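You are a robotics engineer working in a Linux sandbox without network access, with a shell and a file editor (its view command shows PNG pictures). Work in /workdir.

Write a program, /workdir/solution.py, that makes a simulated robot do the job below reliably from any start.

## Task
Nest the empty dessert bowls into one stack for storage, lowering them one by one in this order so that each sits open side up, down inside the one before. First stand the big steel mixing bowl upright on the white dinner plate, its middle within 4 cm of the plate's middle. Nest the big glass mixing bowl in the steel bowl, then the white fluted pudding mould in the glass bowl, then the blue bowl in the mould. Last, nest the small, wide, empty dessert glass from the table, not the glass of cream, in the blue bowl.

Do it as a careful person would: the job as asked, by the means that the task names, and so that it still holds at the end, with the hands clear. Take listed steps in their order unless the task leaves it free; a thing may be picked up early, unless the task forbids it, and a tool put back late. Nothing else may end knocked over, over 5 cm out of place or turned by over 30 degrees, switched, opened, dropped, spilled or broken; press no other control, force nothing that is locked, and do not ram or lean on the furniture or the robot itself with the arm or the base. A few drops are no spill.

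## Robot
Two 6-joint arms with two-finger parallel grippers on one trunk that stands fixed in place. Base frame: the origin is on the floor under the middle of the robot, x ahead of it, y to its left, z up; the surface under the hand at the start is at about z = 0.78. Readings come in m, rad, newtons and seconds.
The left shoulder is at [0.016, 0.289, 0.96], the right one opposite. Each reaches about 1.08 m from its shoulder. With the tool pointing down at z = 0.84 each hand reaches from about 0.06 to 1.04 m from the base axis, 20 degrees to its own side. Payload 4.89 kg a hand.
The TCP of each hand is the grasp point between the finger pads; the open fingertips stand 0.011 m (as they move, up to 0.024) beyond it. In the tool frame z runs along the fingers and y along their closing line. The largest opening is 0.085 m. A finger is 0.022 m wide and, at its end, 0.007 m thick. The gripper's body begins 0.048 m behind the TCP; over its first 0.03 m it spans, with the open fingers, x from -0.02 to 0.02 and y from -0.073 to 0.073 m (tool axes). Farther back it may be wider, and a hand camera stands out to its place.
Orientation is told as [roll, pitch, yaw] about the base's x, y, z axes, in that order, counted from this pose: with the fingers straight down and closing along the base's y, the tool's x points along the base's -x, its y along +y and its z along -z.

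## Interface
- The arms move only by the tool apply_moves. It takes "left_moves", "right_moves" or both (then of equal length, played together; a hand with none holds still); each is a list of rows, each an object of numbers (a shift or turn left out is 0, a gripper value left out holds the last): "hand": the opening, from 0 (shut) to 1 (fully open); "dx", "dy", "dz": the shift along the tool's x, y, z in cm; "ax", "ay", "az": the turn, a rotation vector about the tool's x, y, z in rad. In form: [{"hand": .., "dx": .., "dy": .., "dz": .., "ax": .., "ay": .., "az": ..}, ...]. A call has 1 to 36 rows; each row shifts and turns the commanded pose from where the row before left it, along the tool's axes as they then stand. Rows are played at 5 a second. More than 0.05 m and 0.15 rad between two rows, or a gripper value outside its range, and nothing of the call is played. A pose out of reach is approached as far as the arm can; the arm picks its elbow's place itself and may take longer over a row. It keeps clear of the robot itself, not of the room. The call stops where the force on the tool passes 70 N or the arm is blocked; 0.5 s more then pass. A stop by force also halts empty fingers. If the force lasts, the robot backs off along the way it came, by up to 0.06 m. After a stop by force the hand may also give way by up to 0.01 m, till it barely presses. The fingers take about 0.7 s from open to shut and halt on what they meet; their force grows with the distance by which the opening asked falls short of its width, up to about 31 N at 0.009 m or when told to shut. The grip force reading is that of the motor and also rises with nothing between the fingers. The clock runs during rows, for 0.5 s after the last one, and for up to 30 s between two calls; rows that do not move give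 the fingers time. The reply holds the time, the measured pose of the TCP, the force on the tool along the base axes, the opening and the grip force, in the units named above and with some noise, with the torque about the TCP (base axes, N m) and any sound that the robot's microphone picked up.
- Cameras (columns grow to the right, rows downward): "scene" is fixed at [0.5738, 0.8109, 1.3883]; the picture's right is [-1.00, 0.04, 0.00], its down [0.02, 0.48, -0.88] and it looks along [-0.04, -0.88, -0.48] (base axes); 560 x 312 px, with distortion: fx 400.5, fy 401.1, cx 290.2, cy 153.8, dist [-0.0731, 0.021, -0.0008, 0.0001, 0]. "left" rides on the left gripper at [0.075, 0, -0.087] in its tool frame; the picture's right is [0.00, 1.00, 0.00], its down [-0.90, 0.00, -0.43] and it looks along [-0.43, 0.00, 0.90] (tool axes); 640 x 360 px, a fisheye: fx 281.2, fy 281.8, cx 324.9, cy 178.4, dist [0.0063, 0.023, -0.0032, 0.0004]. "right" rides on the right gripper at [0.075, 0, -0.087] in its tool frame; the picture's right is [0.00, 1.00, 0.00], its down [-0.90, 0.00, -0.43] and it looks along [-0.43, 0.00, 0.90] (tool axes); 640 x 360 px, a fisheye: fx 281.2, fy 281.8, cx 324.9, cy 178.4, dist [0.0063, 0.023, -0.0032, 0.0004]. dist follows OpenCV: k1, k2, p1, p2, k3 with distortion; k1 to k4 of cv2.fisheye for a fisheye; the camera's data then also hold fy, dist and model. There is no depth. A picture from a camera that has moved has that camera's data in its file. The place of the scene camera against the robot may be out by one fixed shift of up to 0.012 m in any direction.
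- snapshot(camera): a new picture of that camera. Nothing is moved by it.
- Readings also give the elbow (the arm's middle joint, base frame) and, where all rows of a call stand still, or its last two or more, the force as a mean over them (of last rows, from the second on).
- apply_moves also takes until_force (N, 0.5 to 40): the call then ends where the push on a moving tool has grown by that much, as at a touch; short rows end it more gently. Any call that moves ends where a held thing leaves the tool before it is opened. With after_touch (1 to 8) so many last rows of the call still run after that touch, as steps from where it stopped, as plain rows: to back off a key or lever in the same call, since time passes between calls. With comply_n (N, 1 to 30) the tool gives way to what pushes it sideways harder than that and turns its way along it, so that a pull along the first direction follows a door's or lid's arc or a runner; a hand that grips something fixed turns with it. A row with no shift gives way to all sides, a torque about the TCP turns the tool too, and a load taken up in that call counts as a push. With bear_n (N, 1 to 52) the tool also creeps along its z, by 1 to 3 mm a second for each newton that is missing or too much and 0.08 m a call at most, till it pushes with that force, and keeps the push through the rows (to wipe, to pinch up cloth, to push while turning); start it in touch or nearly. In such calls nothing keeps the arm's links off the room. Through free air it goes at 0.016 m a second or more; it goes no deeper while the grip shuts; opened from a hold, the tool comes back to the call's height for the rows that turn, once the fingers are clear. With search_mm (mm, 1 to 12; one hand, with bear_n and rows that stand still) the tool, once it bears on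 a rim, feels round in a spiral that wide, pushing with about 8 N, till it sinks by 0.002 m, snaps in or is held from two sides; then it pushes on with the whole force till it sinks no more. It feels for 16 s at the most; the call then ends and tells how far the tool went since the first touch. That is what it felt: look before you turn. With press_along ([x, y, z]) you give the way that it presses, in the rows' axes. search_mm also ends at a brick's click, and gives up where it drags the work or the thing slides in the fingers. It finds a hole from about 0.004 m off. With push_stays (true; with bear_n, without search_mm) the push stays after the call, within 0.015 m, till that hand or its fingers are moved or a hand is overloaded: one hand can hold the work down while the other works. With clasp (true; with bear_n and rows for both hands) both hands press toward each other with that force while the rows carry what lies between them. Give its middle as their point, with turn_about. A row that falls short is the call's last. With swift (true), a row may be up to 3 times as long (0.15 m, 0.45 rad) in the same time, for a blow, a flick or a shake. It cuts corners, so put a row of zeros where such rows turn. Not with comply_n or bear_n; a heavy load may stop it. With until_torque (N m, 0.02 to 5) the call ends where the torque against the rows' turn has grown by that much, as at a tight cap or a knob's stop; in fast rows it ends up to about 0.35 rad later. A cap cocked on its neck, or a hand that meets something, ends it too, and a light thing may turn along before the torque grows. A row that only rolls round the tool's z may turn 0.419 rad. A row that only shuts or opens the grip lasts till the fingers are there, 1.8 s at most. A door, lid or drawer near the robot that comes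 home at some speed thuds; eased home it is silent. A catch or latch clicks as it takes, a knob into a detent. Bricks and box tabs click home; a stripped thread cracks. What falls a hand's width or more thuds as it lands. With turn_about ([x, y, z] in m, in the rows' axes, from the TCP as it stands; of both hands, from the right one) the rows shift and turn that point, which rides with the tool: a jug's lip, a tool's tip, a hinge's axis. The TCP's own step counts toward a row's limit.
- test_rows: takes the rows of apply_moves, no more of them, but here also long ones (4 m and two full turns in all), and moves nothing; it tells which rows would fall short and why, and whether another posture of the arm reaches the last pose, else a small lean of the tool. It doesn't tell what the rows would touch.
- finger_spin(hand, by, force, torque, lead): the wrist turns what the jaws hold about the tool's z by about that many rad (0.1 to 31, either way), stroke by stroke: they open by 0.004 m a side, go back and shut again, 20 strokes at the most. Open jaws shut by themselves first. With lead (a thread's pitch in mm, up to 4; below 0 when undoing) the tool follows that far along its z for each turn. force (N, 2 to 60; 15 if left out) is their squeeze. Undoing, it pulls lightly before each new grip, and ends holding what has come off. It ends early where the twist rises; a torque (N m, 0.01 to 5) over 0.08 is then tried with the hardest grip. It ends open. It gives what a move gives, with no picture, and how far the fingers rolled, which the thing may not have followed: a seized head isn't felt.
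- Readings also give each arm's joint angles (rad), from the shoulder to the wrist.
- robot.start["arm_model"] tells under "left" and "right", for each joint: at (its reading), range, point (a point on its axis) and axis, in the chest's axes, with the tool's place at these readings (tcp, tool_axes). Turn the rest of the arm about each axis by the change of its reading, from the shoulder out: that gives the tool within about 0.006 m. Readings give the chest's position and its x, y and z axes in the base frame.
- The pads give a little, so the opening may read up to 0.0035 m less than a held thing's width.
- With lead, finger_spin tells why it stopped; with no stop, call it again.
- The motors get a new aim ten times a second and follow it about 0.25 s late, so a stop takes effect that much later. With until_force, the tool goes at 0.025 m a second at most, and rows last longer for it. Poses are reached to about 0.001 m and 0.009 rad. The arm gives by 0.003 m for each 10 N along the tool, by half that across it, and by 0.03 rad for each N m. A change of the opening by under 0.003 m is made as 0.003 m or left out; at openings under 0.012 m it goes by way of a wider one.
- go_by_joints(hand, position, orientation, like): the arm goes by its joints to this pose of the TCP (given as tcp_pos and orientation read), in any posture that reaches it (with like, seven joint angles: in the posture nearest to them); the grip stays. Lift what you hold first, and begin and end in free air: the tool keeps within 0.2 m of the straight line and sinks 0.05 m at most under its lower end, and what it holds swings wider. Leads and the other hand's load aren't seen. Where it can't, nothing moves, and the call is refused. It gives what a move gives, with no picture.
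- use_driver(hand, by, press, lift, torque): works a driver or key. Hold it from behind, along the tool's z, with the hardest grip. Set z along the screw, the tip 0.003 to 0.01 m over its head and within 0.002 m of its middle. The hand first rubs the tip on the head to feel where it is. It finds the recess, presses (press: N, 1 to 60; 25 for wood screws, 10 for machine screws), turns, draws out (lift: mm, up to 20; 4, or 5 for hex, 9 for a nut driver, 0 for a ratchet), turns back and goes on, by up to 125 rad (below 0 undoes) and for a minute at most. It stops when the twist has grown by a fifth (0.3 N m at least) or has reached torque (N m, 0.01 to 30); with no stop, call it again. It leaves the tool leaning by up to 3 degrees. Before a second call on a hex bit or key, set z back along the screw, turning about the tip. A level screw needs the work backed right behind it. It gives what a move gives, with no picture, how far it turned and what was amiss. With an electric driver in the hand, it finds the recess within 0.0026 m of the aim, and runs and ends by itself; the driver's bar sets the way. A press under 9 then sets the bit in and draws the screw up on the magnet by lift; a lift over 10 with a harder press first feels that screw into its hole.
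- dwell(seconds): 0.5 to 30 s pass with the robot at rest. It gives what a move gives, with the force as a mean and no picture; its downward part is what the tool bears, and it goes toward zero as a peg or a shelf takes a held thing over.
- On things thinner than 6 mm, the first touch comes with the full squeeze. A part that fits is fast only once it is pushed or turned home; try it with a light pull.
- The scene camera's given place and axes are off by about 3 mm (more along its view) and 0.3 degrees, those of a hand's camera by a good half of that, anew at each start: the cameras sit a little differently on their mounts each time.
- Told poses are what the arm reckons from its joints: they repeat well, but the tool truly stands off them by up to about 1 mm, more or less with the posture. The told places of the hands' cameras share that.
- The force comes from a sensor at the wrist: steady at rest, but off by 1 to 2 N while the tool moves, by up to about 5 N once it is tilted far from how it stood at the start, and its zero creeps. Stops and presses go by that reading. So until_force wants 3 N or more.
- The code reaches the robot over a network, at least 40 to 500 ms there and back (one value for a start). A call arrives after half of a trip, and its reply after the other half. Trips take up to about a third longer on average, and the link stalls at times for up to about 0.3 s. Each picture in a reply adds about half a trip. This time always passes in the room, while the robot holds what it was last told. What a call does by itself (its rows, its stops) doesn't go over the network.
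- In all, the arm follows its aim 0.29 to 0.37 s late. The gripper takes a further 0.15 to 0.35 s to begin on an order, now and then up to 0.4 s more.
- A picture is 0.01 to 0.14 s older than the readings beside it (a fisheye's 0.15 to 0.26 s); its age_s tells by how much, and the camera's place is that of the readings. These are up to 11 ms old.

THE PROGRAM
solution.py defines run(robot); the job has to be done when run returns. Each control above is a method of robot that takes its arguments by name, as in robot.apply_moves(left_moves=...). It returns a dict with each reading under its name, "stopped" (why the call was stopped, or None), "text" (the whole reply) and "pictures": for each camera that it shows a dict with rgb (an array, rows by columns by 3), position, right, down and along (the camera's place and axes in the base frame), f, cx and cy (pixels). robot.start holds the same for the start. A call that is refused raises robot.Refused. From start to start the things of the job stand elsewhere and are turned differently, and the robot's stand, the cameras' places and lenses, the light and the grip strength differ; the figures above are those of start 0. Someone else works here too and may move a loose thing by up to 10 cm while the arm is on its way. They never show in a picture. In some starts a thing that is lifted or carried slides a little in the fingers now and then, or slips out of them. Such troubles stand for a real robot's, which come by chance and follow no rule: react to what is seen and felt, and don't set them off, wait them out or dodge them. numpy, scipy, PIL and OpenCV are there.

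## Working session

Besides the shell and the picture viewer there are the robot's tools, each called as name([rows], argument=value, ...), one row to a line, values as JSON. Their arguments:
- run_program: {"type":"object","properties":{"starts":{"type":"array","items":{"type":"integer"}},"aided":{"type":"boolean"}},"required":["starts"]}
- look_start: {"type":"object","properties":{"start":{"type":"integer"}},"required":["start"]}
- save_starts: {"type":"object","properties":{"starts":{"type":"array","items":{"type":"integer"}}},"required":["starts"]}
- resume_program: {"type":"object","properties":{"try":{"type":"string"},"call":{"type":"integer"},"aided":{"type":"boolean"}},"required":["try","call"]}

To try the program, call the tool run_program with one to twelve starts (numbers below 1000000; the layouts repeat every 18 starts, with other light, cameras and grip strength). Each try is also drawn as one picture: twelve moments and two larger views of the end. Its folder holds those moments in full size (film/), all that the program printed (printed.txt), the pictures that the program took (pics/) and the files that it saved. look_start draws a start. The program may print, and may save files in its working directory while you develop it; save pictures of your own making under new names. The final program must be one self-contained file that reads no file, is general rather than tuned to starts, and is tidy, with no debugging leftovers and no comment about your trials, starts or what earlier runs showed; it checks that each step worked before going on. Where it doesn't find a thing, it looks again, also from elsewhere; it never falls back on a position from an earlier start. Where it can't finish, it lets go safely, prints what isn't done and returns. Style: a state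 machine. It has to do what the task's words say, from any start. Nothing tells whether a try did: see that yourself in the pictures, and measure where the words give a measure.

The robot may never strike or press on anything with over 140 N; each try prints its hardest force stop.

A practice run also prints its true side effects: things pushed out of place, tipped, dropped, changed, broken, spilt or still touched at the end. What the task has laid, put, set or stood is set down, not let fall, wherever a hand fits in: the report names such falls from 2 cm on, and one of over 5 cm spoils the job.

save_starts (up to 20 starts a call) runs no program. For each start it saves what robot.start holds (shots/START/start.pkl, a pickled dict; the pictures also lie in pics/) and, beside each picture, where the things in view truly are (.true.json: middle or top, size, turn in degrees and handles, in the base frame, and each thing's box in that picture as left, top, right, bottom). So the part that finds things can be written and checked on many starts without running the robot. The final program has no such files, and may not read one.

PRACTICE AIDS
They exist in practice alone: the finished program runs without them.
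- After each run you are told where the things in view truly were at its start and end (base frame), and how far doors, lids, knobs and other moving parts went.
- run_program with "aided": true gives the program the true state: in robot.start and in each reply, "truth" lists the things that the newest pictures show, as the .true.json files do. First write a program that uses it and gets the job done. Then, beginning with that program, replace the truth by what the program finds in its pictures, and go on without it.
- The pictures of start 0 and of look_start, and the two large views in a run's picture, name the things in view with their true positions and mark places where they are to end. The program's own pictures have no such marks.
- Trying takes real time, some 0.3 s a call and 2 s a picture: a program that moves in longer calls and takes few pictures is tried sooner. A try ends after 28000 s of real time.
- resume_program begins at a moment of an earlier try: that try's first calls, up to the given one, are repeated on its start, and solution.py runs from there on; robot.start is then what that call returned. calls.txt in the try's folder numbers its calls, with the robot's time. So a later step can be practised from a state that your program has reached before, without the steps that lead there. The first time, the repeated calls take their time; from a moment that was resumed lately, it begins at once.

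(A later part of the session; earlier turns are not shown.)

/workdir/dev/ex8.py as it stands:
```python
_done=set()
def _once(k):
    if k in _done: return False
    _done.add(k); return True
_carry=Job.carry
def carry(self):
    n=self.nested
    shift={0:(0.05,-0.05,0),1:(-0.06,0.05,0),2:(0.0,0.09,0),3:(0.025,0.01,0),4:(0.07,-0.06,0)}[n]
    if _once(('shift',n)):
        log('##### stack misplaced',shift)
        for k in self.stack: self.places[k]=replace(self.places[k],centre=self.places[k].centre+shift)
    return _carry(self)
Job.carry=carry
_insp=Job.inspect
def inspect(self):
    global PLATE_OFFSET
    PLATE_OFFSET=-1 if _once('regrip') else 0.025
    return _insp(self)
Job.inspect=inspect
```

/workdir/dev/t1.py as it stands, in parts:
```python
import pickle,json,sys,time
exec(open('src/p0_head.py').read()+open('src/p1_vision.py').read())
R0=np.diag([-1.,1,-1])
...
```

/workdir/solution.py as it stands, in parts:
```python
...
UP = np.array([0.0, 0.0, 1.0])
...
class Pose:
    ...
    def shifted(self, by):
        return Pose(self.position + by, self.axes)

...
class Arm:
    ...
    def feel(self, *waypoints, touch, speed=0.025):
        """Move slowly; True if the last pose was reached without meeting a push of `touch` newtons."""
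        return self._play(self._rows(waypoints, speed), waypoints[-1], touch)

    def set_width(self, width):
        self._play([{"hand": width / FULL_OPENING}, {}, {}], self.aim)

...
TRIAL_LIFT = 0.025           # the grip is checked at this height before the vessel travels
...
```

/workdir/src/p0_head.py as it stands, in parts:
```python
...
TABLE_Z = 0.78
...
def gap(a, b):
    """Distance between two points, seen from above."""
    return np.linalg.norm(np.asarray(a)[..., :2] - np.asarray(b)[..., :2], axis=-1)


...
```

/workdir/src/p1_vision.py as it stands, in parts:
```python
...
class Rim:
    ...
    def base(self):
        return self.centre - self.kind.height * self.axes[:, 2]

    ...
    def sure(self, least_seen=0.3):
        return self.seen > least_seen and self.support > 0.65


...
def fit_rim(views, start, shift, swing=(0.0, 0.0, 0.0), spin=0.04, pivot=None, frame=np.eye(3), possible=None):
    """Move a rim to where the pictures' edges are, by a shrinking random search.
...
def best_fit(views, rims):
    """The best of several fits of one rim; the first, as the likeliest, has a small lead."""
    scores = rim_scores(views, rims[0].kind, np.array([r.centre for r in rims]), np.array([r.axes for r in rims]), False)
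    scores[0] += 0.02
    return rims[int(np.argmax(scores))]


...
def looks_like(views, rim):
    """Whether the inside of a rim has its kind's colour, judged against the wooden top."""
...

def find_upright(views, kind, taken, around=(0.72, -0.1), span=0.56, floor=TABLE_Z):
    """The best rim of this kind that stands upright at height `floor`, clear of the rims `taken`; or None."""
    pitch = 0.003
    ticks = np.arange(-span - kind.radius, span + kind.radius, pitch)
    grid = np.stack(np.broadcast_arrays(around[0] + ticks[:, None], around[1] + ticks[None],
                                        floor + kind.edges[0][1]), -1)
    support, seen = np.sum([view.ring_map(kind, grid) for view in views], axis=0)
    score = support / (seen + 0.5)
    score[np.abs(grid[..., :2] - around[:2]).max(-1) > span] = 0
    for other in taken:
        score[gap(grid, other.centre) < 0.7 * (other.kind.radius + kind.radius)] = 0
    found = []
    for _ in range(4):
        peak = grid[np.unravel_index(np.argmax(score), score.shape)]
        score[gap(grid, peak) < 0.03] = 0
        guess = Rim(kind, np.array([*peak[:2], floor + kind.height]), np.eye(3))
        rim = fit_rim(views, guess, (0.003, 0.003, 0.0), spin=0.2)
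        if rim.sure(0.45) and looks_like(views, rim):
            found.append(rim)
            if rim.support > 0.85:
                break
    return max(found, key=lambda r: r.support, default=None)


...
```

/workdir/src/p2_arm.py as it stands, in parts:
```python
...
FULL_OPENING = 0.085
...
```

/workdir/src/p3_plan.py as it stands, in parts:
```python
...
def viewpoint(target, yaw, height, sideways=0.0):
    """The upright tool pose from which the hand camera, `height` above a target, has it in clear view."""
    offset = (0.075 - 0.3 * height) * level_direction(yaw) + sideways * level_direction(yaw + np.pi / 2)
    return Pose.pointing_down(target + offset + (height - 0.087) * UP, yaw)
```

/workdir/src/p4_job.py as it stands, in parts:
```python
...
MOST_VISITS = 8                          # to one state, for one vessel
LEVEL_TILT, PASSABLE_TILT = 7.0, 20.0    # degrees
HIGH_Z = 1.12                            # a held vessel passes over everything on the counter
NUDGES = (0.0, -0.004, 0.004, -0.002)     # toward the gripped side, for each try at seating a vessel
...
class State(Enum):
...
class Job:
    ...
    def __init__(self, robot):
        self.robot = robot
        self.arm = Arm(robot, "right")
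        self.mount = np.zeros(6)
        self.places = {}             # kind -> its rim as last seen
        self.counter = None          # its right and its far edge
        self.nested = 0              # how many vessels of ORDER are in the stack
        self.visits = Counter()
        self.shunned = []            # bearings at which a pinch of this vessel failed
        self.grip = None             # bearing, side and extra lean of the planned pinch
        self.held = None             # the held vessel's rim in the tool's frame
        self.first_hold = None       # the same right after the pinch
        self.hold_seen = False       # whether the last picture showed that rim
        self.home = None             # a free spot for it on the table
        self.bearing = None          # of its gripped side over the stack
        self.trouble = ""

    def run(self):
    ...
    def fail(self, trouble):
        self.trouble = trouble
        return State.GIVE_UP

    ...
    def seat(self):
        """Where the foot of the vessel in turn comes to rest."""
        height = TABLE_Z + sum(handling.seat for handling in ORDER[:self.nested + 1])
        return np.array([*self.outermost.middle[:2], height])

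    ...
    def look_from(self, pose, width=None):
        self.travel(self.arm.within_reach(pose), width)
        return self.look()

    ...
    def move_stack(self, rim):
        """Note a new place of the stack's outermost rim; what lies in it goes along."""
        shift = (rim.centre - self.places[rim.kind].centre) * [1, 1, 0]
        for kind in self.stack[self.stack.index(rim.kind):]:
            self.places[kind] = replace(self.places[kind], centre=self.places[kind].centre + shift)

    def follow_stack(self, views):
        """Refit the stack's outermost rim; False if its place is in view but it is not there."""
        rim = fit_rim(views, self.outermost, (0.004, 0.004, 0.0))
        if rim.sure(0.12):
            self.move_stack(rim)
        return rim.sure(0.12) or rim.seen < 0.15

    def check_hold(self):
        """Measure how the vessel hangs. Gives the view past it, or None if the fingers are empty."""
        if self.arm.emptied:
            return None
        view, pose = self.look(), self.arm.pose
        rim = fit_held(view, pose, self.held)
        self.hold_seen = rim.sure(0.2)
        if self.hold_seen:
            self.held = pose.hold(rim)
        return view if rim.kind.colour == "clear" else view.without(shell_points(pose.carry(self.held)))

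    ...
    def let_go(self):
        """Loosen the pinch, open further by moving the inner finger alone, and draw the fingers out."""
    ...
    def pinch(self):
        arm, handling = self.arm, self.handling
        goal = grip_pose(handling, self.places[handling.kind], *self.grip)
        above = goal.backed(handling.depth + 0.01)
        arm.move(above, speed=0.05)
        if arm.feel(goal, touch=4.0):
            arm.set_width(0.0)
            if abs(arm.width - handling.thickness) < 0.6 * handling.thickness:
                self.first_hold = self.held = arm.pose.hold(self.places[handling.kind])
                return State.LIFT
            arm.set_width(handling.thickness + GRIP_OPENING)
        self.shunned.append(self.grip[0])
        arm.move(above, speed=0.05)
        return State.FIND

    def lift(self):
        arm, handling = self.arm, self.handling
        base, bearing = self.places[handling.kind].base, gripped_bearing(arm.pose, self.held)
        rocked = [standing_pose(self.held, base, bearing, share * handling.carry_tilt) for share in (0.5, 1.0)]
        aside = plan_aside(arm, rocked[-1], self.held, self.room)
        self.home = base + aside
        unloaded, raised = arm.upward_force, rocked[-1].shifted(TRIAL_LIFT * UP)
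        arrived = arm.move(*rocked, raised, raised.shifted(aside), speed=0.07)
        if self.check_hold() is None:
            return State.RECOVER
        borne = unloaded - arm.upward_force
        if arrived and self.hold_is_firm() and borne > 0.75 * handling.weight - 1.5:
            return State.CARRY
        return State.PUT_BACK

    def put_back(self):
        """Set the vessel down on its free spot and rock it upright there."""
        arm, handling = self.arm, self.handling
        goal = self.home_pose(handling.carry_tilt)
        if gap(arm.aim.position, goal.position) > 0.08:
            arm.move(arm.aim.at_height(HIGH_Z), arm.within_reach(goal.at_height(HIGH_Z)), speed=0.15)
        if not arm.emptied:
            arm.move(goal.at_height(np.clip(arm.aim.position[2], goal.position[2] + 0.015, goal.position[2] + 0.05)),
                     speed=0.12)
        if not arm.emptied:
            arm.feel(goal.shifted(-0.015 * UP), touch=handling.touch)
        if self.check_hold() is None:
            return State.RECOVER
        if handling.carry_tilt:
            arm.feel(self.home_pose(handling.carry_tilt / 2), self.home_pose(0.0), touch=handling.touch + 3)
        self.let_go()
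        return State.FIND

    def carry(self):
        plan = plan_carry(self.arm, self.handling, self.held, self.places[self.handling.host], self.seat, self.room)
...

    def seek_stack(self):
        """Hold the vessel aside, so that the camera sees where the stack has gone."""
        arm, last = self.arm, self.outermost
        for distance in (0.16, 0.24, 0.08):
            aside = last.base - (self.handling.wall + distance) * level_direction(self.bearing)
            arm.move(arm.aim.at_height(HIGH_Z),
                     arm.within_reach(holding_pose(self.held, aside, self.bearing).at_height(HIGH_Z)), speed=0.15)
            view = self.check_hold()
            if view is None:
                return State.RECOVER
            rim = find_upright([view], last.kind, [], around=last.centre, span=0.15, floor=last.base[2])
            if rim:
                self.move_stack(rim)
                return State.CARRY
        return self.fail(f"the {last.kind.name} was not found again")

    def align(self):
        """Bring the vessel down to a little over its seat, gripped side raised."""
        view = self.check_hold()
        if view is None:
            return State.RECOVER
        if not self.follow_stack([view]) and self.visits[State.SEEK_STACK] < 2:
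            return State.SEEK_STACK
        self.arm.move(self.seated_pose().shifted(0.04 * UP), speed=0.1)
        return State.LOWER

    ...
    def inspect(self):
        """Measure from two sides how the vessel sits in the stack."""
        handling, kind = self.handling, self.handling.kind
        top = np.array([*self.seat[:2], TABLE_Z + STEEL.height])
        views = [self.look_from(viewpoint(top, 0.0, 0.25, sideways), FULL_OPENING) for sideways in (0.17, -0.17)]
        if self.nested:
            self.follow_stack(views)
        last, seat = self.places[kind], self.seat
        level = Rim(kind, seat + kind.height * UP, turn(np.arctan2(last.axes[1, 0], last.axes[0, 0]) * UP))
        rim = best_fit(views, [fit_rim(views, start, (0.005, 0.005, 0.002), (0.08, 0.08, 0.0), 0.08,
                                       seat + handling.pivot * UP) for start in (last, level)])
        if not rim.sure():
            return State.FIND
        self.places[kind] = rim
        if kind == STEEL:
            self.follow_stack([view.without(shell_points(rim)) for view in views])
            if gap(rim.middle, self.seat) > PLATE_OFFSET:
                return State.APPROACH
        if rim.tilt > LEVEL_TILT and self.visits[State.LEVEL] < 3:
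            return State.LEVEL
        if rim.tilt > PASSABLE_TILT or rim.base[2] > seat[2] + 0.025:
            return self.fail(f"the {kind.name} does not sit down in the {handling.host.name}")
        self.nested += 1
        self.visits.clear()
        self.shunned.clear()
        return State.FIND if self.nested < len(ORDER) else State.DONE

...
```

```bash
cd /workdir && python - <<'EOF'
j=open('src/p4_job.py').read()
old=j[j.index("    def follow_stack"):j.index("    def check_hold")]
j=j.replace(old,'''    def follow_stack(self, views):
        """Refit the stack's outermost rim; False unless it is seen at its last place, or seen nearly whole."""
        last = self.outermost
        rim = best_fit(views, [fit_rim(views, last, (spread, spread, 0.0)) for spread in (0.004, 0.015)])
        found = rim.sure(0.12) and (gap(rim.centre, last.centre) < 0.008 or rim.seen > 0.7)
        if found:
            self.move_stack(rim)
        return found

    def check_stack(self, view):
        """Whether the vessel may go down: the stack is in its place, or has been sought and found there."""
        self.stack_lost = not self.follow_stack([view]) and self.visits[State.SEEK_STACK] < 2
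        return not self.stack_lost

''')
old=j[j.index("    def seek_stack"):j.index("    def align")]
j=j.replace(old,'''    def seek_stack(self):
        """Find out, with the empty hand, where the stack has gone."""
        last, self.stack_lost = self.outermost, False
        for sideways in (0.0, 0.15, -0.15):
            view = self.look_from(viewpoint(last.centre, 0.0, 0.33, sideways), FULL_OPENING)
            rim = find_upright([view], last.kind, [], last.centre, 0.15, floor=last.base[2], empty=False)
            if rim:
                self.move_stack(rim)
                return State.FIND
        return self.fail(f"the {last.kind.name} was not found again")

''')
j=j.replace('''        if not self.follow_stack([view]) and self.visits[State.SEEK_STACK] < 2:
            return State.SEEK_STACK
''','''        if not self.check_stack(view):
            return State.PUT_BACK
''')
j=j.replace('''        self.let_go()
        return State.FIND

    def carry''','''        self.let_go()
        return State.SEEK_STACK if self.stack_lost else State.FIND

    def carry''')
j=j.replace('''        self.trouble = ""
''','''        self.stack_lost = False
        self.trouble = ""
''')
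open('src/p4_job.py','w').write(j)
v=open('src/p1_vision.py').read()
v=v.replace('''floor=TABLE_Z):
    """The best rim of this kind that stands upright at height `floor`, clear of the rims `taken`; or None."""''','''floor=TABLE_Z, empty=True):
    """The best rim of this kind that stands upright at height `floor`, clear of the rims `taken`; or None.

    Only a thing that is known to be empty is also judged by the colour of its inside.
    """''')
v=v.replace("if rim.sure(0.45) and looks_like(views, rim):","if rim.sure(0.45) and (not empty or looks_like(views, rim)):")
open('src/p1_vision.py','w').write(v)
EOF
awk '/== PINCH glass/{p=1} /== FIND glass/{if(p)exit} p' runs/017_start10/log.txt | cut -c1-130;  awk '/== LEVEL glass/{p=1} /== FIND flu/{if(p)exit} p' runs/017_start10/log.txt | grep -v "1030\|106[0-9]\]\|steel" | cut -c1-130
```

```text
== PINCH glass m
  74 t138.1 [688 -312 914] [-20 0 50] F[-1.1 -0.2 -0.1] w29.9 g0 
  75 t141.5 [703 -325 862] [-20 0 50] F[-0.9 -0.5 0.2] w29.9 g0 
  76 t144.7 [702 -325 861] [-18 0 50] F[-0.4 -0.1 -3.7] w5.5 g42 
== LIFT glass m
    plan_aside [0. 0. 0.] 0.2s
  77 t150.1 [709 -329 942] [4 0 50] F[-0.2 0.4 -8.4] w5.2 g41 
    fit_ #24 glass m [795 -393 924] tilt 21.0 sup 0.94 seen 0.50 | err [-0.2 1.6 0.8] true tilt 21
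    firm True swing 0.9 at [0.7 3.1 -23.0]
== PUT_BACK glass m
  79 t152.4 [709 -329 942] [5 2 47] F[0.5 0.1 -8.1] w5.2 g41 
  80 t155.0 [709 -329 914] [4 2 47] F[0.8 0.4 -7.1] w4.9 g42 row 10 (right hand): TOUCH by as much as was asked; the commanded pos
    fit_ #25 glass m [791 -398 895] tilt 21.6 sup 0.94 seen 0.50 | err [-0.4 2.2 0.7] true tilt 21
  82 t160.5 [701 -325 861] [-17 0 47] F[-1.9 0.6 -5.3] w5.2 g41 
  83 t162.2 [702 -325 860] [-17 0 46] F[-0.7 -0.8 0.2] w12.8 g0 
  84 t164.0 [706 -329 861] [-17 0 46] F[-1.2 -0.2 0.0] w24.9 g0 
  85 t166.8 [695 -318 916] [-17 0 46] F[-0.7 -0.3 -0.3] w24.9 g0 
== LEVEL glass m
  121 t238.6 [389 -51 969] [0 -0 48] F[-0.3 0.5 0.2] w0.0 g34 
  122 t243.2 [392 -49 930] [0 -0 48] F[-1.1 0.6 3.7] w0.0 g33 
  123 t245.3 [392 -49 948] [0 -0 48] F[-0.3 0.5 -0.8] w0.0 g34 
== INSPECT glass m
    fit_ #38 glass m [472 -124 908] tilt 7.2 sup 0.89 seen 0.90 | err [-6.4 -1.3 6.7] true tilt 3
    fit_ #38 glass m [473 -124 905] tilt 5.8 sup 0.93 seen 0.89 | err [6.3 -1.4 4.1] true tilt 3
== LEVEL glass m
  129 t259.0 [365 -88 957] [-0 0 70] F[-0.1 0.3 0.1] w0.0 g35 
  130 t262.8 [370 -87 930] [-0 0 70] F[-1.3 0.1 2.5] w0.0 g35 
  131 t264.9 [370 -86 948] [-0 0 70] F[-0.4 0.4 -0.3] w0.0 g35 
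== INSPECT glass m
  132 t266.9 [370 -87 1029] [-0 0 70] F[0.0 0.3 -0.4] w0.0 g35 
    fit_ #40 glass m [472 -124 909] tilt 7.2 sup 0.87 seen 0.90 | err [-6.0 -1.6 7.5] true tilt 3
    fit_ #40 glass m [475 -124 903] tilt 5.7 sup 0.90 seen 0.89 | err [4.1 2.4 2.2] true tilt 3
== LEVEL glass m
  137 t279.4 [363 -97 958] [-0 -0 76] F[-0.1 0.4 0.7] w0.0 g34 
  138 t283.2 [367 -96 929] [-0 -0 76] F[-0.5 0.0 2.6] w0.0 g34 
  139 t285.4 [367 -96 948] [-0 -0 76] F[-0.5 0.7 -0.4] w0.0 g34 
== INSPECT glass m
  140 t287.4 [367 -96 1029] [-0 -0 76] F[-0.1 0.5 -0.5] w0.0 g35 
    fit_ #42 glass m [470 -125 909] tilt 6.1 sup 0.89 seen 0.90 | err [-6.6 -1.8 7.5] true tilt 2
    fit_ #42 glass m [475 -124 904] tilt 5.6 sup 0.93 seen 0.89 | err [4.6 1.6 2.9] true tilt 2
```

```bash
cd /workdir && python - <<'EOF'
j=open('src/p4_job.py').read()
j=j.replace('''        if arm.feel(goal, touch=4.0):
            arm.set_width(0.0)
''','''        if arm.feel(goal, touch=4.0):
            self.unloaded = arm.upward_force
            arm.set_width(0.0)
''')
j=j.replace("        unloaded, raised = arm.upward_force, rocked[-1].shifted(TRIAL_LIFT * UP)\n","        raised = rocked[-1].shifted(TRIAL_LIFT * UP)\n").replace("borne = unloaded - arm","borne = self.unloaded - arm")
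j=j.replace('''        self.home = None  ''','''        self.unloaded = 0.0          # the wrist's upward force before the pinch
        self.home = None  ''')
j=j.replace("if rim.tilt > LEVEL_TILT and self.visits[State.LEVEL] < 3:","if rim.tilt > LEVEL_TILTS[min(self.visits[State.LEVEL], len(LEVEL_TILTS) - 1)] and self.visits[State.LEVEL] < 3:")
j=j.replace('''        if rim.tilt > LEVEL_TILTS[min(self.visits[State.LEVEL], len(LEVEL_TILTS) - 1)] and self.visits[State.LEVEL] < 3:
            return State.LEVEL
        if rim.tilt > PASSABLE_TILT or rim.base[2] > seat[2] + 0.025:
''','''        presses = self.visits[State.LEVEL]
        if presses < len(LEVEL_TILTS) and rim.tilt > LEVEL_TILTS[presses]:
            return State.LEVEL
        if rim.tilt > PASSABLE_TILT or rim.base[2] > seat[2] + 0.025:
''')
j=j.replace("LEVEL_TILT, PASSABLE_TILT = 7.0, 20.0    # degrees\n","LEVEL_TILTS = (7.0, 9.0, 12.0)           # degrees that call for a first, second and third press\nPASSABLE_TILT = 20.0\n")
open('src/p4_job.py','w').write(j)
EOF
cat src/p*.py dev/hooks.py dev/ex8.py > solution.py
```

```text
(no output)
```

run_program(starts=[10], aided=true)

```text
start 10: the program ran to its end; ended at 606 s after 304 calls; force stops 0; side effects: none; picture: runs/018_start10/film.png
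truly, at the start (base frame, m): steel mixing bowl middle [0.461, 0.217, 0.842], turned 87.0 degrees; dinner plate middle [0.47, -0.12, 0.792], turned -90.0 degrees; glass mixing bowl middle [0.781, -0.392, 0.83], turned 1.0 degrees; steel bowl top [0.461, 0.217, 0.784], turned 87.0 degrees; fluted pudding mould middle [0.473, -0.398, 0.82], turned 154.0 degrees; glass bowl top [0.781, -0.392, 0.786], turned 1.0 degrees; blue bowl middle [0.858, -0.173, 0.811], turned -90.0 degrees; mould top [0.473, -0.398, 0.785], turned 154.0 degrees; dessert glass middle [0.62, 0.02, 0.811], turned -90.0 degrees; blue bowl top [0.858, -0.173, 0.784], turned -90.0 degrees; blender speed dial middle [0.707, 0.059, 0.857], turned to 0.0 degrees (shut 0.0, open 135.0); pulse button middle [0.713, 0.054, 0.818], slid to -0.0 (shut 0.0, open 0.003); blender base middle [0.795, 0.059, 0.857], turned -90.0 degrees; drinking glass middle [0.708, -0.141, 0.826], turned -90.0 degrees; teaspoon middle [0.692, 0.274, 0.834], turned -75.0 degrees; small black cup middle [0.698, 0.245, 0.808], turned -90.0 degrees
truly, at the end (base frame, m): steel mixing bowl middle [0.472, -0.122, 0.849], turned 116.0 degrees; dinner plate middle [0.47, -0.12, 0.792], turned -90.0 degrees; glass mixing bowl middle [0.471, -0.121, 0.851], turned 1.0 degrees; steel bowl top [0.472, -0.122, 0.79], turned 116.0 degrees; fluted pudding mould middle [0.472, -0.121, 0.85], turned 174.0 degrees; glass bowl top [0.47, -0.119, 0.806], turned 1.0 degrees; blue bowl middle [0.472, -0.123, 0.845], turned -54.0 degrees; mould top [0.473, -0.119, 0.814], turned 174.0 degrees; dessert glass middle [0.475, -0.12, 0.85], turned -90.0 degrees; blue bowl top [0.473, -0.122, 0.819], turned -54.0 degrees; drinking glass middle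 [0.708, -0.141, 0.826], turned -90.0 degrees
truly, parts that move: blender speed dial turns from 0 (shut) to 135 (open) degrees: 0 at the start, 0 to 0 on the way, 0 at the end; pulse button slides from 0 (shut) to 3 (open) mm: -0 at the start, -0 to -0 on the way, -0 at the end; jug safety pin slides from 0 (shut) to 5 (open) mm: -0 at the start, -0 to -0 on the way, -0 at the end
Done: all five vessels are nested on the plate.
```

```bash
cd /workdir && cat dev/build.sh && dev/build.sh final && wc solution.py && python -m pyflakes solution.py; awk 'length>120' solution.py | wc -l; sed -n 1,420p solution.py
```

```text
#!/bin/bash
cd /workdir
if [ "$1" = final ]; then cat src/p*.py > solution.py; else cat src/p*.py dev/hooks.py > solution.py; fi
(cd /tmp && PYTHONPATH=/workdir:$PYTHONPATH python -B -c "import solution") && python -m pyflakes solution.py 2>/dev/null | grep -v redefinition
1
"""Nest the dessert bowls into one stack on the dinner plate.

Every vessel is a body of revolution of known size, so it is found by its rim:
a circle that is searched for, and then fitted, in the hand camera's pictures.
The right hand pinches a vessel by its wall, carries it over the stack and sets
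it down with the gripped side raised, so that the outer finger is never caught
between two walls. A state machine drives the steps and checks each one.
"""
from collections import Counter
from copy import copy
from dataclasses import dataclass, replace
from enum import Enum, auto

import cv2
import numpy as np
from scipy.spatial.transform import Rotation

UP = np.array([0.0, 0.0, 1.0])
TABLE_Z = 0.78
PAD_REACH = 0.024            # shut fingertips beyond the TCP


@dataclass(frozen=True)
class Kind:
    """The shape and look of a thing (m)."""
    name: str
    radius: float
    height: float
    foot: float              # radius of what it stands on
    edges: tuple             # radius and height of the outer and the inner edge that its rim shows
    colour: str              # of its inside, seen from above
    flutes: int = 0
    flute_depth: float = 0.0


PLATE = Kind("dinner plate", 0.135, 0.025, 0.090, ((0.1342, 0.023), (0.1342, 0.023)), "white")
STEEL = Kind("steel mixing bowl", 0.130, 0.125, 0.050, ((0.130, 0.123), (0.123, 0.119)), "grey")
GLASS = Kind("glass mixing bowl", 0.116, 0.101, 0.060, ((0.1165, 0.094), (0.115, 0.099)), "clear")
MOULD = Kind("fluted pudding mould", 0.090, 0.080, 0.058, ((0.0895, 0.078), (0.081, 0.077)), "white", 8, 0.008)
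BLUE = Kind("blue bowl", 0.067, 0.061, 0.036, ((0.0675, 0.058), (0.066, 0.060)), "blue")
DESSERT = Kind("dessert glass", 0.045, 0.063, 0.026, ((0.0447, 0.059), (0.0425, 0.061)), "clear")
CREAM = Kind("drinking glass", 0.040, 0.092, 0.036, ((0.0395, 0.092), (0.0375, 0.092)), "white")
BLENDER = Kind("blender base", 0.057, 0.155, 0.100, ((0.056, 0.154), (0.051, 0.154)), "white")
KINDS = (PLATE, STEEL, BLUE, MOULD, GLASS, BLENDER, CREAM, DESSERT)   # plainest first


def unit(v):
    return v / np.linalg.norm(v, axis=-1, keepdims=True)


def turn(rotvec):
    return Rotation.from_rotvec(rotvec).as_matrix()


def level_direction(angle):
    return np.stack([np.cos(angle), np.sin(angle), np.zeros_like(angle)], -1)


def gap(a, b):
    """Distance between two points, seen from above."""
    return np.linalg.norm(np.asarray(a)[..., :2] - np.asarray(b)[..., :2], axis=-1)


def gripper_boxes(width):
    """Boxes (x, y and z spans in the tool frame) that enclose the gripper."""
    half = width / 2
    tip = PAD_REACH - 0.013 * (width / 0.085) ** 2
    knuckle = 0.062 + 0.13 * width
    boxes = [((-0.038, 0.038), (-0.042, 0.042), (-0.150, -0.075)),
             ((-0.020, 0.020), (-0.035, 0.035), (-0.075, -0.048))]
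    for side in (-1, 1):
        for x, inner, outer, back, front in (
                (0.011, half, half + 0.013, tip - 0.040, tip),
                (0.016, half, half + 0.034, tip - 0.056, tip - 0.040),
                (0.020, half / 2, (half + 0.034 + knuckle) / 2, tip - 0.072, tip - 0.056),
                (0.020, 0.0, knuckle, -0.090, tip - 0.072)):
            boxes.append(((-x, x), (side * inner, side * outer), (back, front)))
    return boxes


def box_points(box, count=2):
    return np.stack(np.meshgrid(*(np.linspace(*span, count) for span in box)), -1).reshape(-1, 3)


# ---------------------------------------------------------------- vision

class View:
    """One picture of a hand's fisheye camera, turned into a field of edge directions."""

    def __init__(self, picture, tool):
        self.lens = picture
        self.told_position = self.position = np.asarray(picture["position"], float)
        self.told_axes = self.axes = np.column_stack([picture[k] for k in ("right", "down", "along")])
        self.rgb = cv2.GaussianBlur(picture["rgb"].astype(np.float32), (0, 0), 0.8)
        clear = self._clear_pixels(tool)
        gx, gy = (cv2.Sobel(self.rgb, cv2.CV_32F, *order, scale=0.125) for order in ((1, 0), (0, 1)))
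        xx, yy, xy = (gx * gx).mean(2), (gy * gy).mean(2), (gx * gy).mean(2)
        strength = np.sqrt(xx + yy) + 1e-6
        grain = 1.0 + 2.0 * np.median(strength[clear > 0])
        strongest = cv2.dilate(strength, np.ones((5, 5), np.uint8))
        weight = clear / (strength * (strongest + grain))
        edges = np.dstack([(xx - yy) * weight, 2 * xy * weight])      # doubled angle, length 0..1
        self.fine = np.dstack([edges, clear])
        self.coarse = np.dstack([1.5 * cv2.GaussianBlur(edges, (0, 0), 2.0), clear])
        self.wood = self._wood_colour(clear)

    def _wood_colour(self, clear):
        """Brightness and warmth of the wooden top: the warmest part of the picture."""
        rgb = self.rgb[::4, ::4][clear[::4, ::4] > 0]
        warmth = (rgb[:, 0] - rgb[:, 2]) / (rgb.sum(1) + 1)
        wooden = warmth >= np.quantile(warmth, 0.7)
        return np.median(rgb[wooden].mean(1)), max(np.median(warmth[wooden]), 0.08)

    def _clear_pixels(self, tool):
        """1 where the picture shows the room, 0 on the own fingers and the lens's border."""
        rows, columns = self.rgb.shape[:2]
        clear = np.zeros((rows, columns), np.uint8)
        clear[2:-2, 2:-2] = 1
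        v, u = np.mgrid[:rows, :columns]
        clear[np.hypot(u - self.lens["cx"], v - self.lens["cy"]) > 0.485 * columns] = 0
        position, axes, width = tool
        clear[self._covered([position + box_points(box, 3) @ axes.T for box in gripper_boxes(width)])] = 0
        return clear.astype(np.float32)

    def _covered(self, bodies):
        """The pixels that convex bodies, each given by points on it, cover."""
        covered = np.zeros(self.rgb.shape[:2], np.uint8)
        for points in bodies:
            pixels = np.clip(np.round(self.project(points)), -3000, 3000).astype(np.int32)
            cv2.fillConvexPoly(covered, cv2.convexHull(pixels), 1)
        return cv2.dilate(covered, np.ones((11, 11), np.uint8)) > 0

    def without(self, points):
        """This view with a convex body blanked out, for seeking what lies behind it."""
        view, shown = copy(self), ~self._covered([points])[..., None]
        view.fine, view.coarse = self.fine * shown, self.coarse * shown
        return view

    def remount(self, mount):
        """Correct the camera's place by a shift and a turn, both in its own axes."""
        self.position = self.told_position + self.told_axes @ mount[:3]
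        self.axes = self.told_axes @ turn(mount[3:])

    def project(self, points):
        x, y, z = np.moveaxis((points - self.position) @ self.axes, -1, 0)
        k = self.lens["dist"]
        off_axis = np.hypot(x, y) + 1e-9
        angle = np.arctan2(off_axis, z)
        a2 = angle * angle
        scale = angle * (1 + a2 * (k[0] + a2 * (k[1] + a2 * (k[2] + a2 * k[3])))) / off_axis
        return np.stack([self.lens["cx"] + self.lens["f"] * scale * x,
                         self.lens["cy"] + self.lens["fy"] * scale * y], -1)

    @staticmethod
    def sample(image, pixels):
        where = pixels.reshape(-1, pixels.shape[-2], 2).astype(np.float32)
        return cv2.remap(image, where, None, cv2.INTER_LINEAR).reshape(*pixels.shape[:-1], -1)

    def follow(self, loops, coarse=False):
        """For each point of closed curves: how well an edge runs along there, and whether it is in view."""
        pixels = self.project(loops)
        du, dv = np.moveaxis(np.roll(pixels, -1, -2) - np.roll(pixels, 1, -2), -1, 0)
        c, s, clear = np.moveaxis(self.sample(self.coarse if coarse else self.fine, pixels), -1, 0)
        return (c * (dv * dv - du * du) - 2 * s * du * dv) / (du * du + dv * dv + 1e-9), clear

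    def ring_map(self, kind, grid):
        """Edge support and visible share of a level rim centred on each point of a square grid."""
        pixels = self.project(grid)
        c, s, clear = np.moveaxis(self.sample(self.coarse, pixels), -1, 0)
        across = level_direction(np.arctan2(s, c) / 2)[..., :2]
        on_table = [(np.gradient(pixels, axis=a) * across).sum(-1) for a in (0, 1)]
        doubled, size = 2 * np.arctan2(on_table[1], on_table[0]), np.hypot(c, s)
        pitch = grid[1, 0, 0] - grid[0, 0, 0]
        reach = int(kind.radius / pitch) + 3
        x, y = np.mgrid[-reach:reach + 1, -reach:reach + 1] * pitch
        (outer, _), (inner, _) = kind.edges
        middle = (outer + inner - kind.flute_depth * 0.7) / 2
        ring = np.exp(-0.5 * ((np.hypot(x, y) - middle) / (0.002 + (outer - middle) / 2)) ** 2)
        ring /= ring.sum()

        def sweep(image, kernel):
            return cv2.filter2D(image.astype(np.float32), -1, kernel, borderType=cv2.BORDER_CONSTANT)

        bearing = 2 * np.arctan2(y, x)
        return (sweep(size * np.cos(doubled), ring * np.cos(bearing))
                + sweep(size * np.sin(doubled), ring * np.sin(bearing))), sweep(clear, ring)


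@dataclass
class Rim:
    """A vessel's rim in the room; the third of its axes points out of the opening."""
    kind: Kind
    centre: np.ndarray
    axes: np.ndarray
    support: float = 0.0     # share of its visible length that lies on an edge
    seen: float = 0.0        # visible share of its length, in the best view

    @property
    def tilt(self):
        return float(np.degrees(np.arccos(np.clip(self.axes[2, 2], -1, 1))))

    @property
    def base(self):
        return self.centre - self.kind.height * self.axes[:, 2]

    @property
    def middle(self):
        return (self.centre + self.base) / 2

    def sure(self, least_seen=0.3):
        return self.seen > least_seen and self.support > 0.65


def rim_loops(kind, centres, axes, count=96):
    """Outer and inner edge of the rim for a batch of poses: (pose, edge, point, xyz)."""
    angle = (np.arange(count) + 0.5) * 2 * np.pi / count
    dent = kind.flute_depth * (1 - np.abs(np.cos(kind.flutes * angle / 2)))
    local = np.array([(radius - dent)[:, None] * level_direction(angle) + (height - kind.height) * UP
                      for radius, height in kind.edges])
    return centres[:, None, None] + local[None] @ np.swapaxes(axes, 1, 2)[:, None]


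def rim_scores(views, kind, centres, axes, coarse):
    loops = rim_loops(kind, centres, axes, 48 if coarse else 96)
    total, seen = 0.0, 0.0
    for view in views:
        along, clear = view.follow(loops, coarse)
        total = total + (along.mean(2) @ [0.65, 0.35])
        seen = seen + clear.mean((1, 2))
    return total / (seen + 0.15)


def rate(views, rim):
    """Fill in how much of a rim is in view and how much of that lies on an edge."""
    loops = rim_loops(rim.kind, rim.centre[None], rim.axes[None])[0]
    band = np.concatenate([rim.centre + (loops - rim.centre) * (1 + d / rim.kind.radius) for d in (-0.001, 0, 0.001)])
    looks = [view.follow(band) for view in views]
    on_edge = sum(((along.max(0) > 0.35) * clear.min(0)).mean() for along, clear in looks)
    seen = [clear.min(0).mean() for _, clear in looks]
    rim.support, rim.seen = float(on_edge / (sum(seen) + 0.03)), float(max(seen))
    return rim


def fit_rim(views, start, shift, swing=(0.0, 0.0, 0.0), spin=0.04, pivot=None, frame=np.eye(3), possible=None):
    """Move a rim to where the pictures' edges are, by a shrinking random search.

    shift and swing are the likely errors of `start`, along and about the axes
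    of `frame`; it swings about `pivot`. A fluted rim also turns on its own
    axis, by about `spin`. `possible` tells which of a batch of poses can be.
    """
    kind = start.kind
    pivot = start.centre if pivot is None else pivot
    spread = np.array([*shift, *swing, spin if kind.flutes else 0.0])
    free = int(np.count_nonzero(spread))

    def poses(steps):
        x = steps * spread
        swung = turn(x[:, 3:6] @ frame.T)
        return (pivot + x[:, :3] @ frame.T + swung @ (start.centre - pivot),
                swung @ start.axes @ turn(x[:, 6:] * UP))

    rng = np.random.default_rng(0)
    batch = 30 * free + 20
    elite = np.zeros((1, 7))
    schedule = [(True, 6, None), (True, 2, 0.6), (True, 1, 0.5)] + [(False, 1, 0.5)] * (2 + free)
    for coarse, batches, blur in schedule:
        steps = rng.normal(size=(batch * batches, 7)) * (spread > 0)
        if blur:
            scatter = np.cov(elite.T) + 1e-5 * np.eye(7)
            steps = elite[rng.integers(len(elite), size=len(steps))] + blur * steps @ np.linalg.cholesky(scatter).T
            steps = np.vstack([elite, steps * (spread > 0)])
        batch_poses = poses(steps)
        score = rim_scores(views, kind, *batch_poses, coarse) - 0.005 * (steps[:, :6] ** 2).sum(1)
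        if possible:
            score -= ~possible(*batch_poses)
        elite = steps[np.argsort(-score)[:batch // 6]]
    centre, axes = poses(elite[:1])
    return rate(views, Rim(kind, centre[0], axes[0]))


def best_fit(views, rims):
    """The best of several fits of one rim; the first, as the likeliest, has a small lead."""
    scores = rim_scores(views, rims[0].kind, np.array([r.centre for r in rims]), np.array([r.axes for r in rims]), False)
    scores[0] += 0.02
    return rims[int(np.argmax(scores))]


def nearest_on_rim(kind, centre, axes, point):
    axis, toward = axes[..., 2], point - centre
    return centre + kind.radius * unit(toward - axis * (toward * axis).sum(-1, keepdims=True))


def fit_held(view, pose, held):
    """Refit a pinched rim, which may have slid or swung between the pads; the search widens if need be."""
    def between_pads(centres, axes):
        _, y, z = ((nearest_on_rim(held.kind, centres, axes, pose.position) - pose.position) @ pose.axes).T
        return (np.abs(y) < 0.012) & (-0.03 < z) & (z < PAD_REACH)

    rims = []
    for slide, looseness in ((0.0, 1.0), (0.01, 1.0), (0.0, 2.5), (0.01, 5.0)):
        rims.append(fit_rim([view], pose.backed(-slide).carry(held), looseness * np.array([0.002, 0.001, 0.003]),
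                            looseness * np.array([0.06, 0.05, 0.04]), 0.02,
                            pose.position + 0.012 * pose.axes[:, 2], pose.axes, between_pads))
        if len(rims) > 2 and best_fit([view], rims).support > 0.85:
            break
    return best_fit([view], rims)


def colour_at(views, points):
    """Median brightness and warmth (red less blue) at points of the room, per view that shows them."""
    colours = []
    for view in views:
        pixels = view.project(points)[None]
        rgb = view.sample(view.rgb, pixels)[0][view.sample(view.fine, pixels)[0, :, 2] > 0.5]
        shown = len(rgb) > 0.4 * len(points)
        colours.append([np.median(rgb.mean(1)), np.median((rgb[:, 0] - rgb[:, 2]) / (rgb.sum(1) + 1))]
                       if shown else [np.nan, np.nan])
    return np.array(colours)


def looks_like(views, rim):
    """Whether the inside of a rim has its kind's colour, judged against the wooden top."""
    angle = np.arange(60) * 2.4
    disc = level_direction(angle) * np.sqrt(np.linspace(0, 1, 60))[:, None]
    inside = colour_at(views, rim.centre - 0.015 * UP + 0.6 * rim.kind.radius * disc @ rim.axes.T)
    wood = np.array([view.wood for view in views])
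    shown = ~np.isnan(inside[:, 0])
    if not shown.any():
        return False
    bright, warm = np.median(inside[shown] / wood[shown], axis=0)
    return {"white": bright > 0.95 and -0.8 < warm < 0.6,
            "grey": bright < 1.0 and -0.8 < warm < 0.6,
            "blue": warm < -0.6,
            "clear": 0.5 < bright < 1.6 and warm > 0.45}[rim.kind.colour]


def find_upright(views, kind, taken, around=(0.72, -0.1), span=0.56, floor=TABLE_Z, empty=True):
    """The best rim of this kind that stands upright at height `floor`, clear of the rims `taken`; or None.

    Only a thing that is known to be empty is also judged by the colour of its inside.
    """
    pitch = 0.003
    ticks = np.arange(-span - kind.radius, span + kind.radius, pitch)
    grid = np.stack(np.broadcast_arrays(around[0] + ticks[:, None], around[1] + ticks[None],
                                        floor + kind.edges[0][1]), -1)
    support, seen = np.sum([view.ring_map(kind, grid) for view in views], axis=0)
    score = support / (seen + 0.5)
    score[np.abs(grid[..., :2] - around[:2]).max(-1) > span] = 0
    for other in taken:
        score[gap(grid, other.centre) < 0.7 * (other.kind.radius + kind.radius)] = 0
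    found = []
    for _ in range(4):
        peak = grid[np.unravel_index(np.argmax(score), score.shape)]
        score[gap(grid, peak) < 0.03] = 0
        guess = Rim(kind, np.array([*peak[:2], floor + kind.height]), np.eye(3))
        rim = fit_rim(views, guess, (0.003, 0.003, 0.0), spin=0.2)
        if rim.sure(0.45) and (not empty or looks_like(views, rim)):
            found.append(rim)
            if rim.support > 0.85:
                break
    return max(found, key=lambda r: r.support, default=None)


def counter_end(views, ends, outward):
    """How far a line on the counter, given by its ends, can move outward before the wood stops."""
    line, steps = np.linspace(*ends, 40), np.arange(0.0, 0.4, 0.005)
    warmth = np.array([colour_at(views, line + step * np.array(outward))[:, 1] for step in steps])
    return steps[(warmth > 0.8 * np.array([view.wood[1] for view in views])).any(1)].max(initial=0.0)


def calibrate(views, rims):
    """The camera's shift and turn on its mount, from level rims seen with the hand turned various ways."""
    rows, values = [], []
    for index, rim in enumerate(rims):
        for view in views:
            own = fit_rim([view], rim, (0.003, 0.003, 0.0))
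            if own.seen < 0.75 or own.support < 0.8:
                continue
            ray = own.centre - view.position
            onto_level = np.eye(3)[:2] - np.outer(ray[:2] / ray[2], UP)
            row = np.zeros((2, 6 + 2 * len(rims)))
            row[:, :3] = -onto_level @ view.axes
            row[:, 3:6] = -onto_level @ np.cross(view.axes.T, ray).T
            row[:, 6 + 2 * index:8 + 2 * index] = np.eye(2)
            noise = 0.002 * ray @ ray / abs(ray[2])
            rows.append(row / noise)
            values.append((own.centre - rim.centre)[:2] / noise)
    rows.append(np.diag(1 / np.array([0.002] * 3 + [0.003] * 3 + [0.01] * 2 * len(rims))))
    values.append(np.zeros(6 + 2 * len(rims)))
    return np.linalg.lstsq(np.vstack(rows), np.concatenate(values), rcond=None)[0][:6]


# ---------------------------------------------------------------- the arm

DOWN = np.diag([-1.0, 1.0, -1.0])        # the tool's axes at orientation zero
FULL_OPENING = 0.085


@dataclass
class Pose:
    position: np.ndarray
    axes: np.ndarray

    @staticmethod
    def pointing_down(position, yaw=0.0, lean=(0.0, 0.0)):
        return Pose(np.array(position, float), turn(yaw * UP) @ turn([*lean, 0.0]) @ DOWN)

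    @property
    def angles(self):
        """Yaw, and the lean from straight down as a level rotation vector that turns with the yaw."""
        lean = np.cross(-UP, self.axes[:, 2])
        lean *= np.arccos(np.clip(-self.axes[2, 2], -1, 1)) / (np.linalg.norm(lean) + 1e-12)
        upright = turn(-lean) @ self.axes @ DOWN
        return np.array([np.arctan2(upright[1, 0], upright[0, 0]), *(lean @ upright)[:2]])

    def shifted(self, by):
        return Pose(self.position + by, self.axes)

    def backed(self, distance):
        return self.shifted(-distance * self.axes[:, 2])
```

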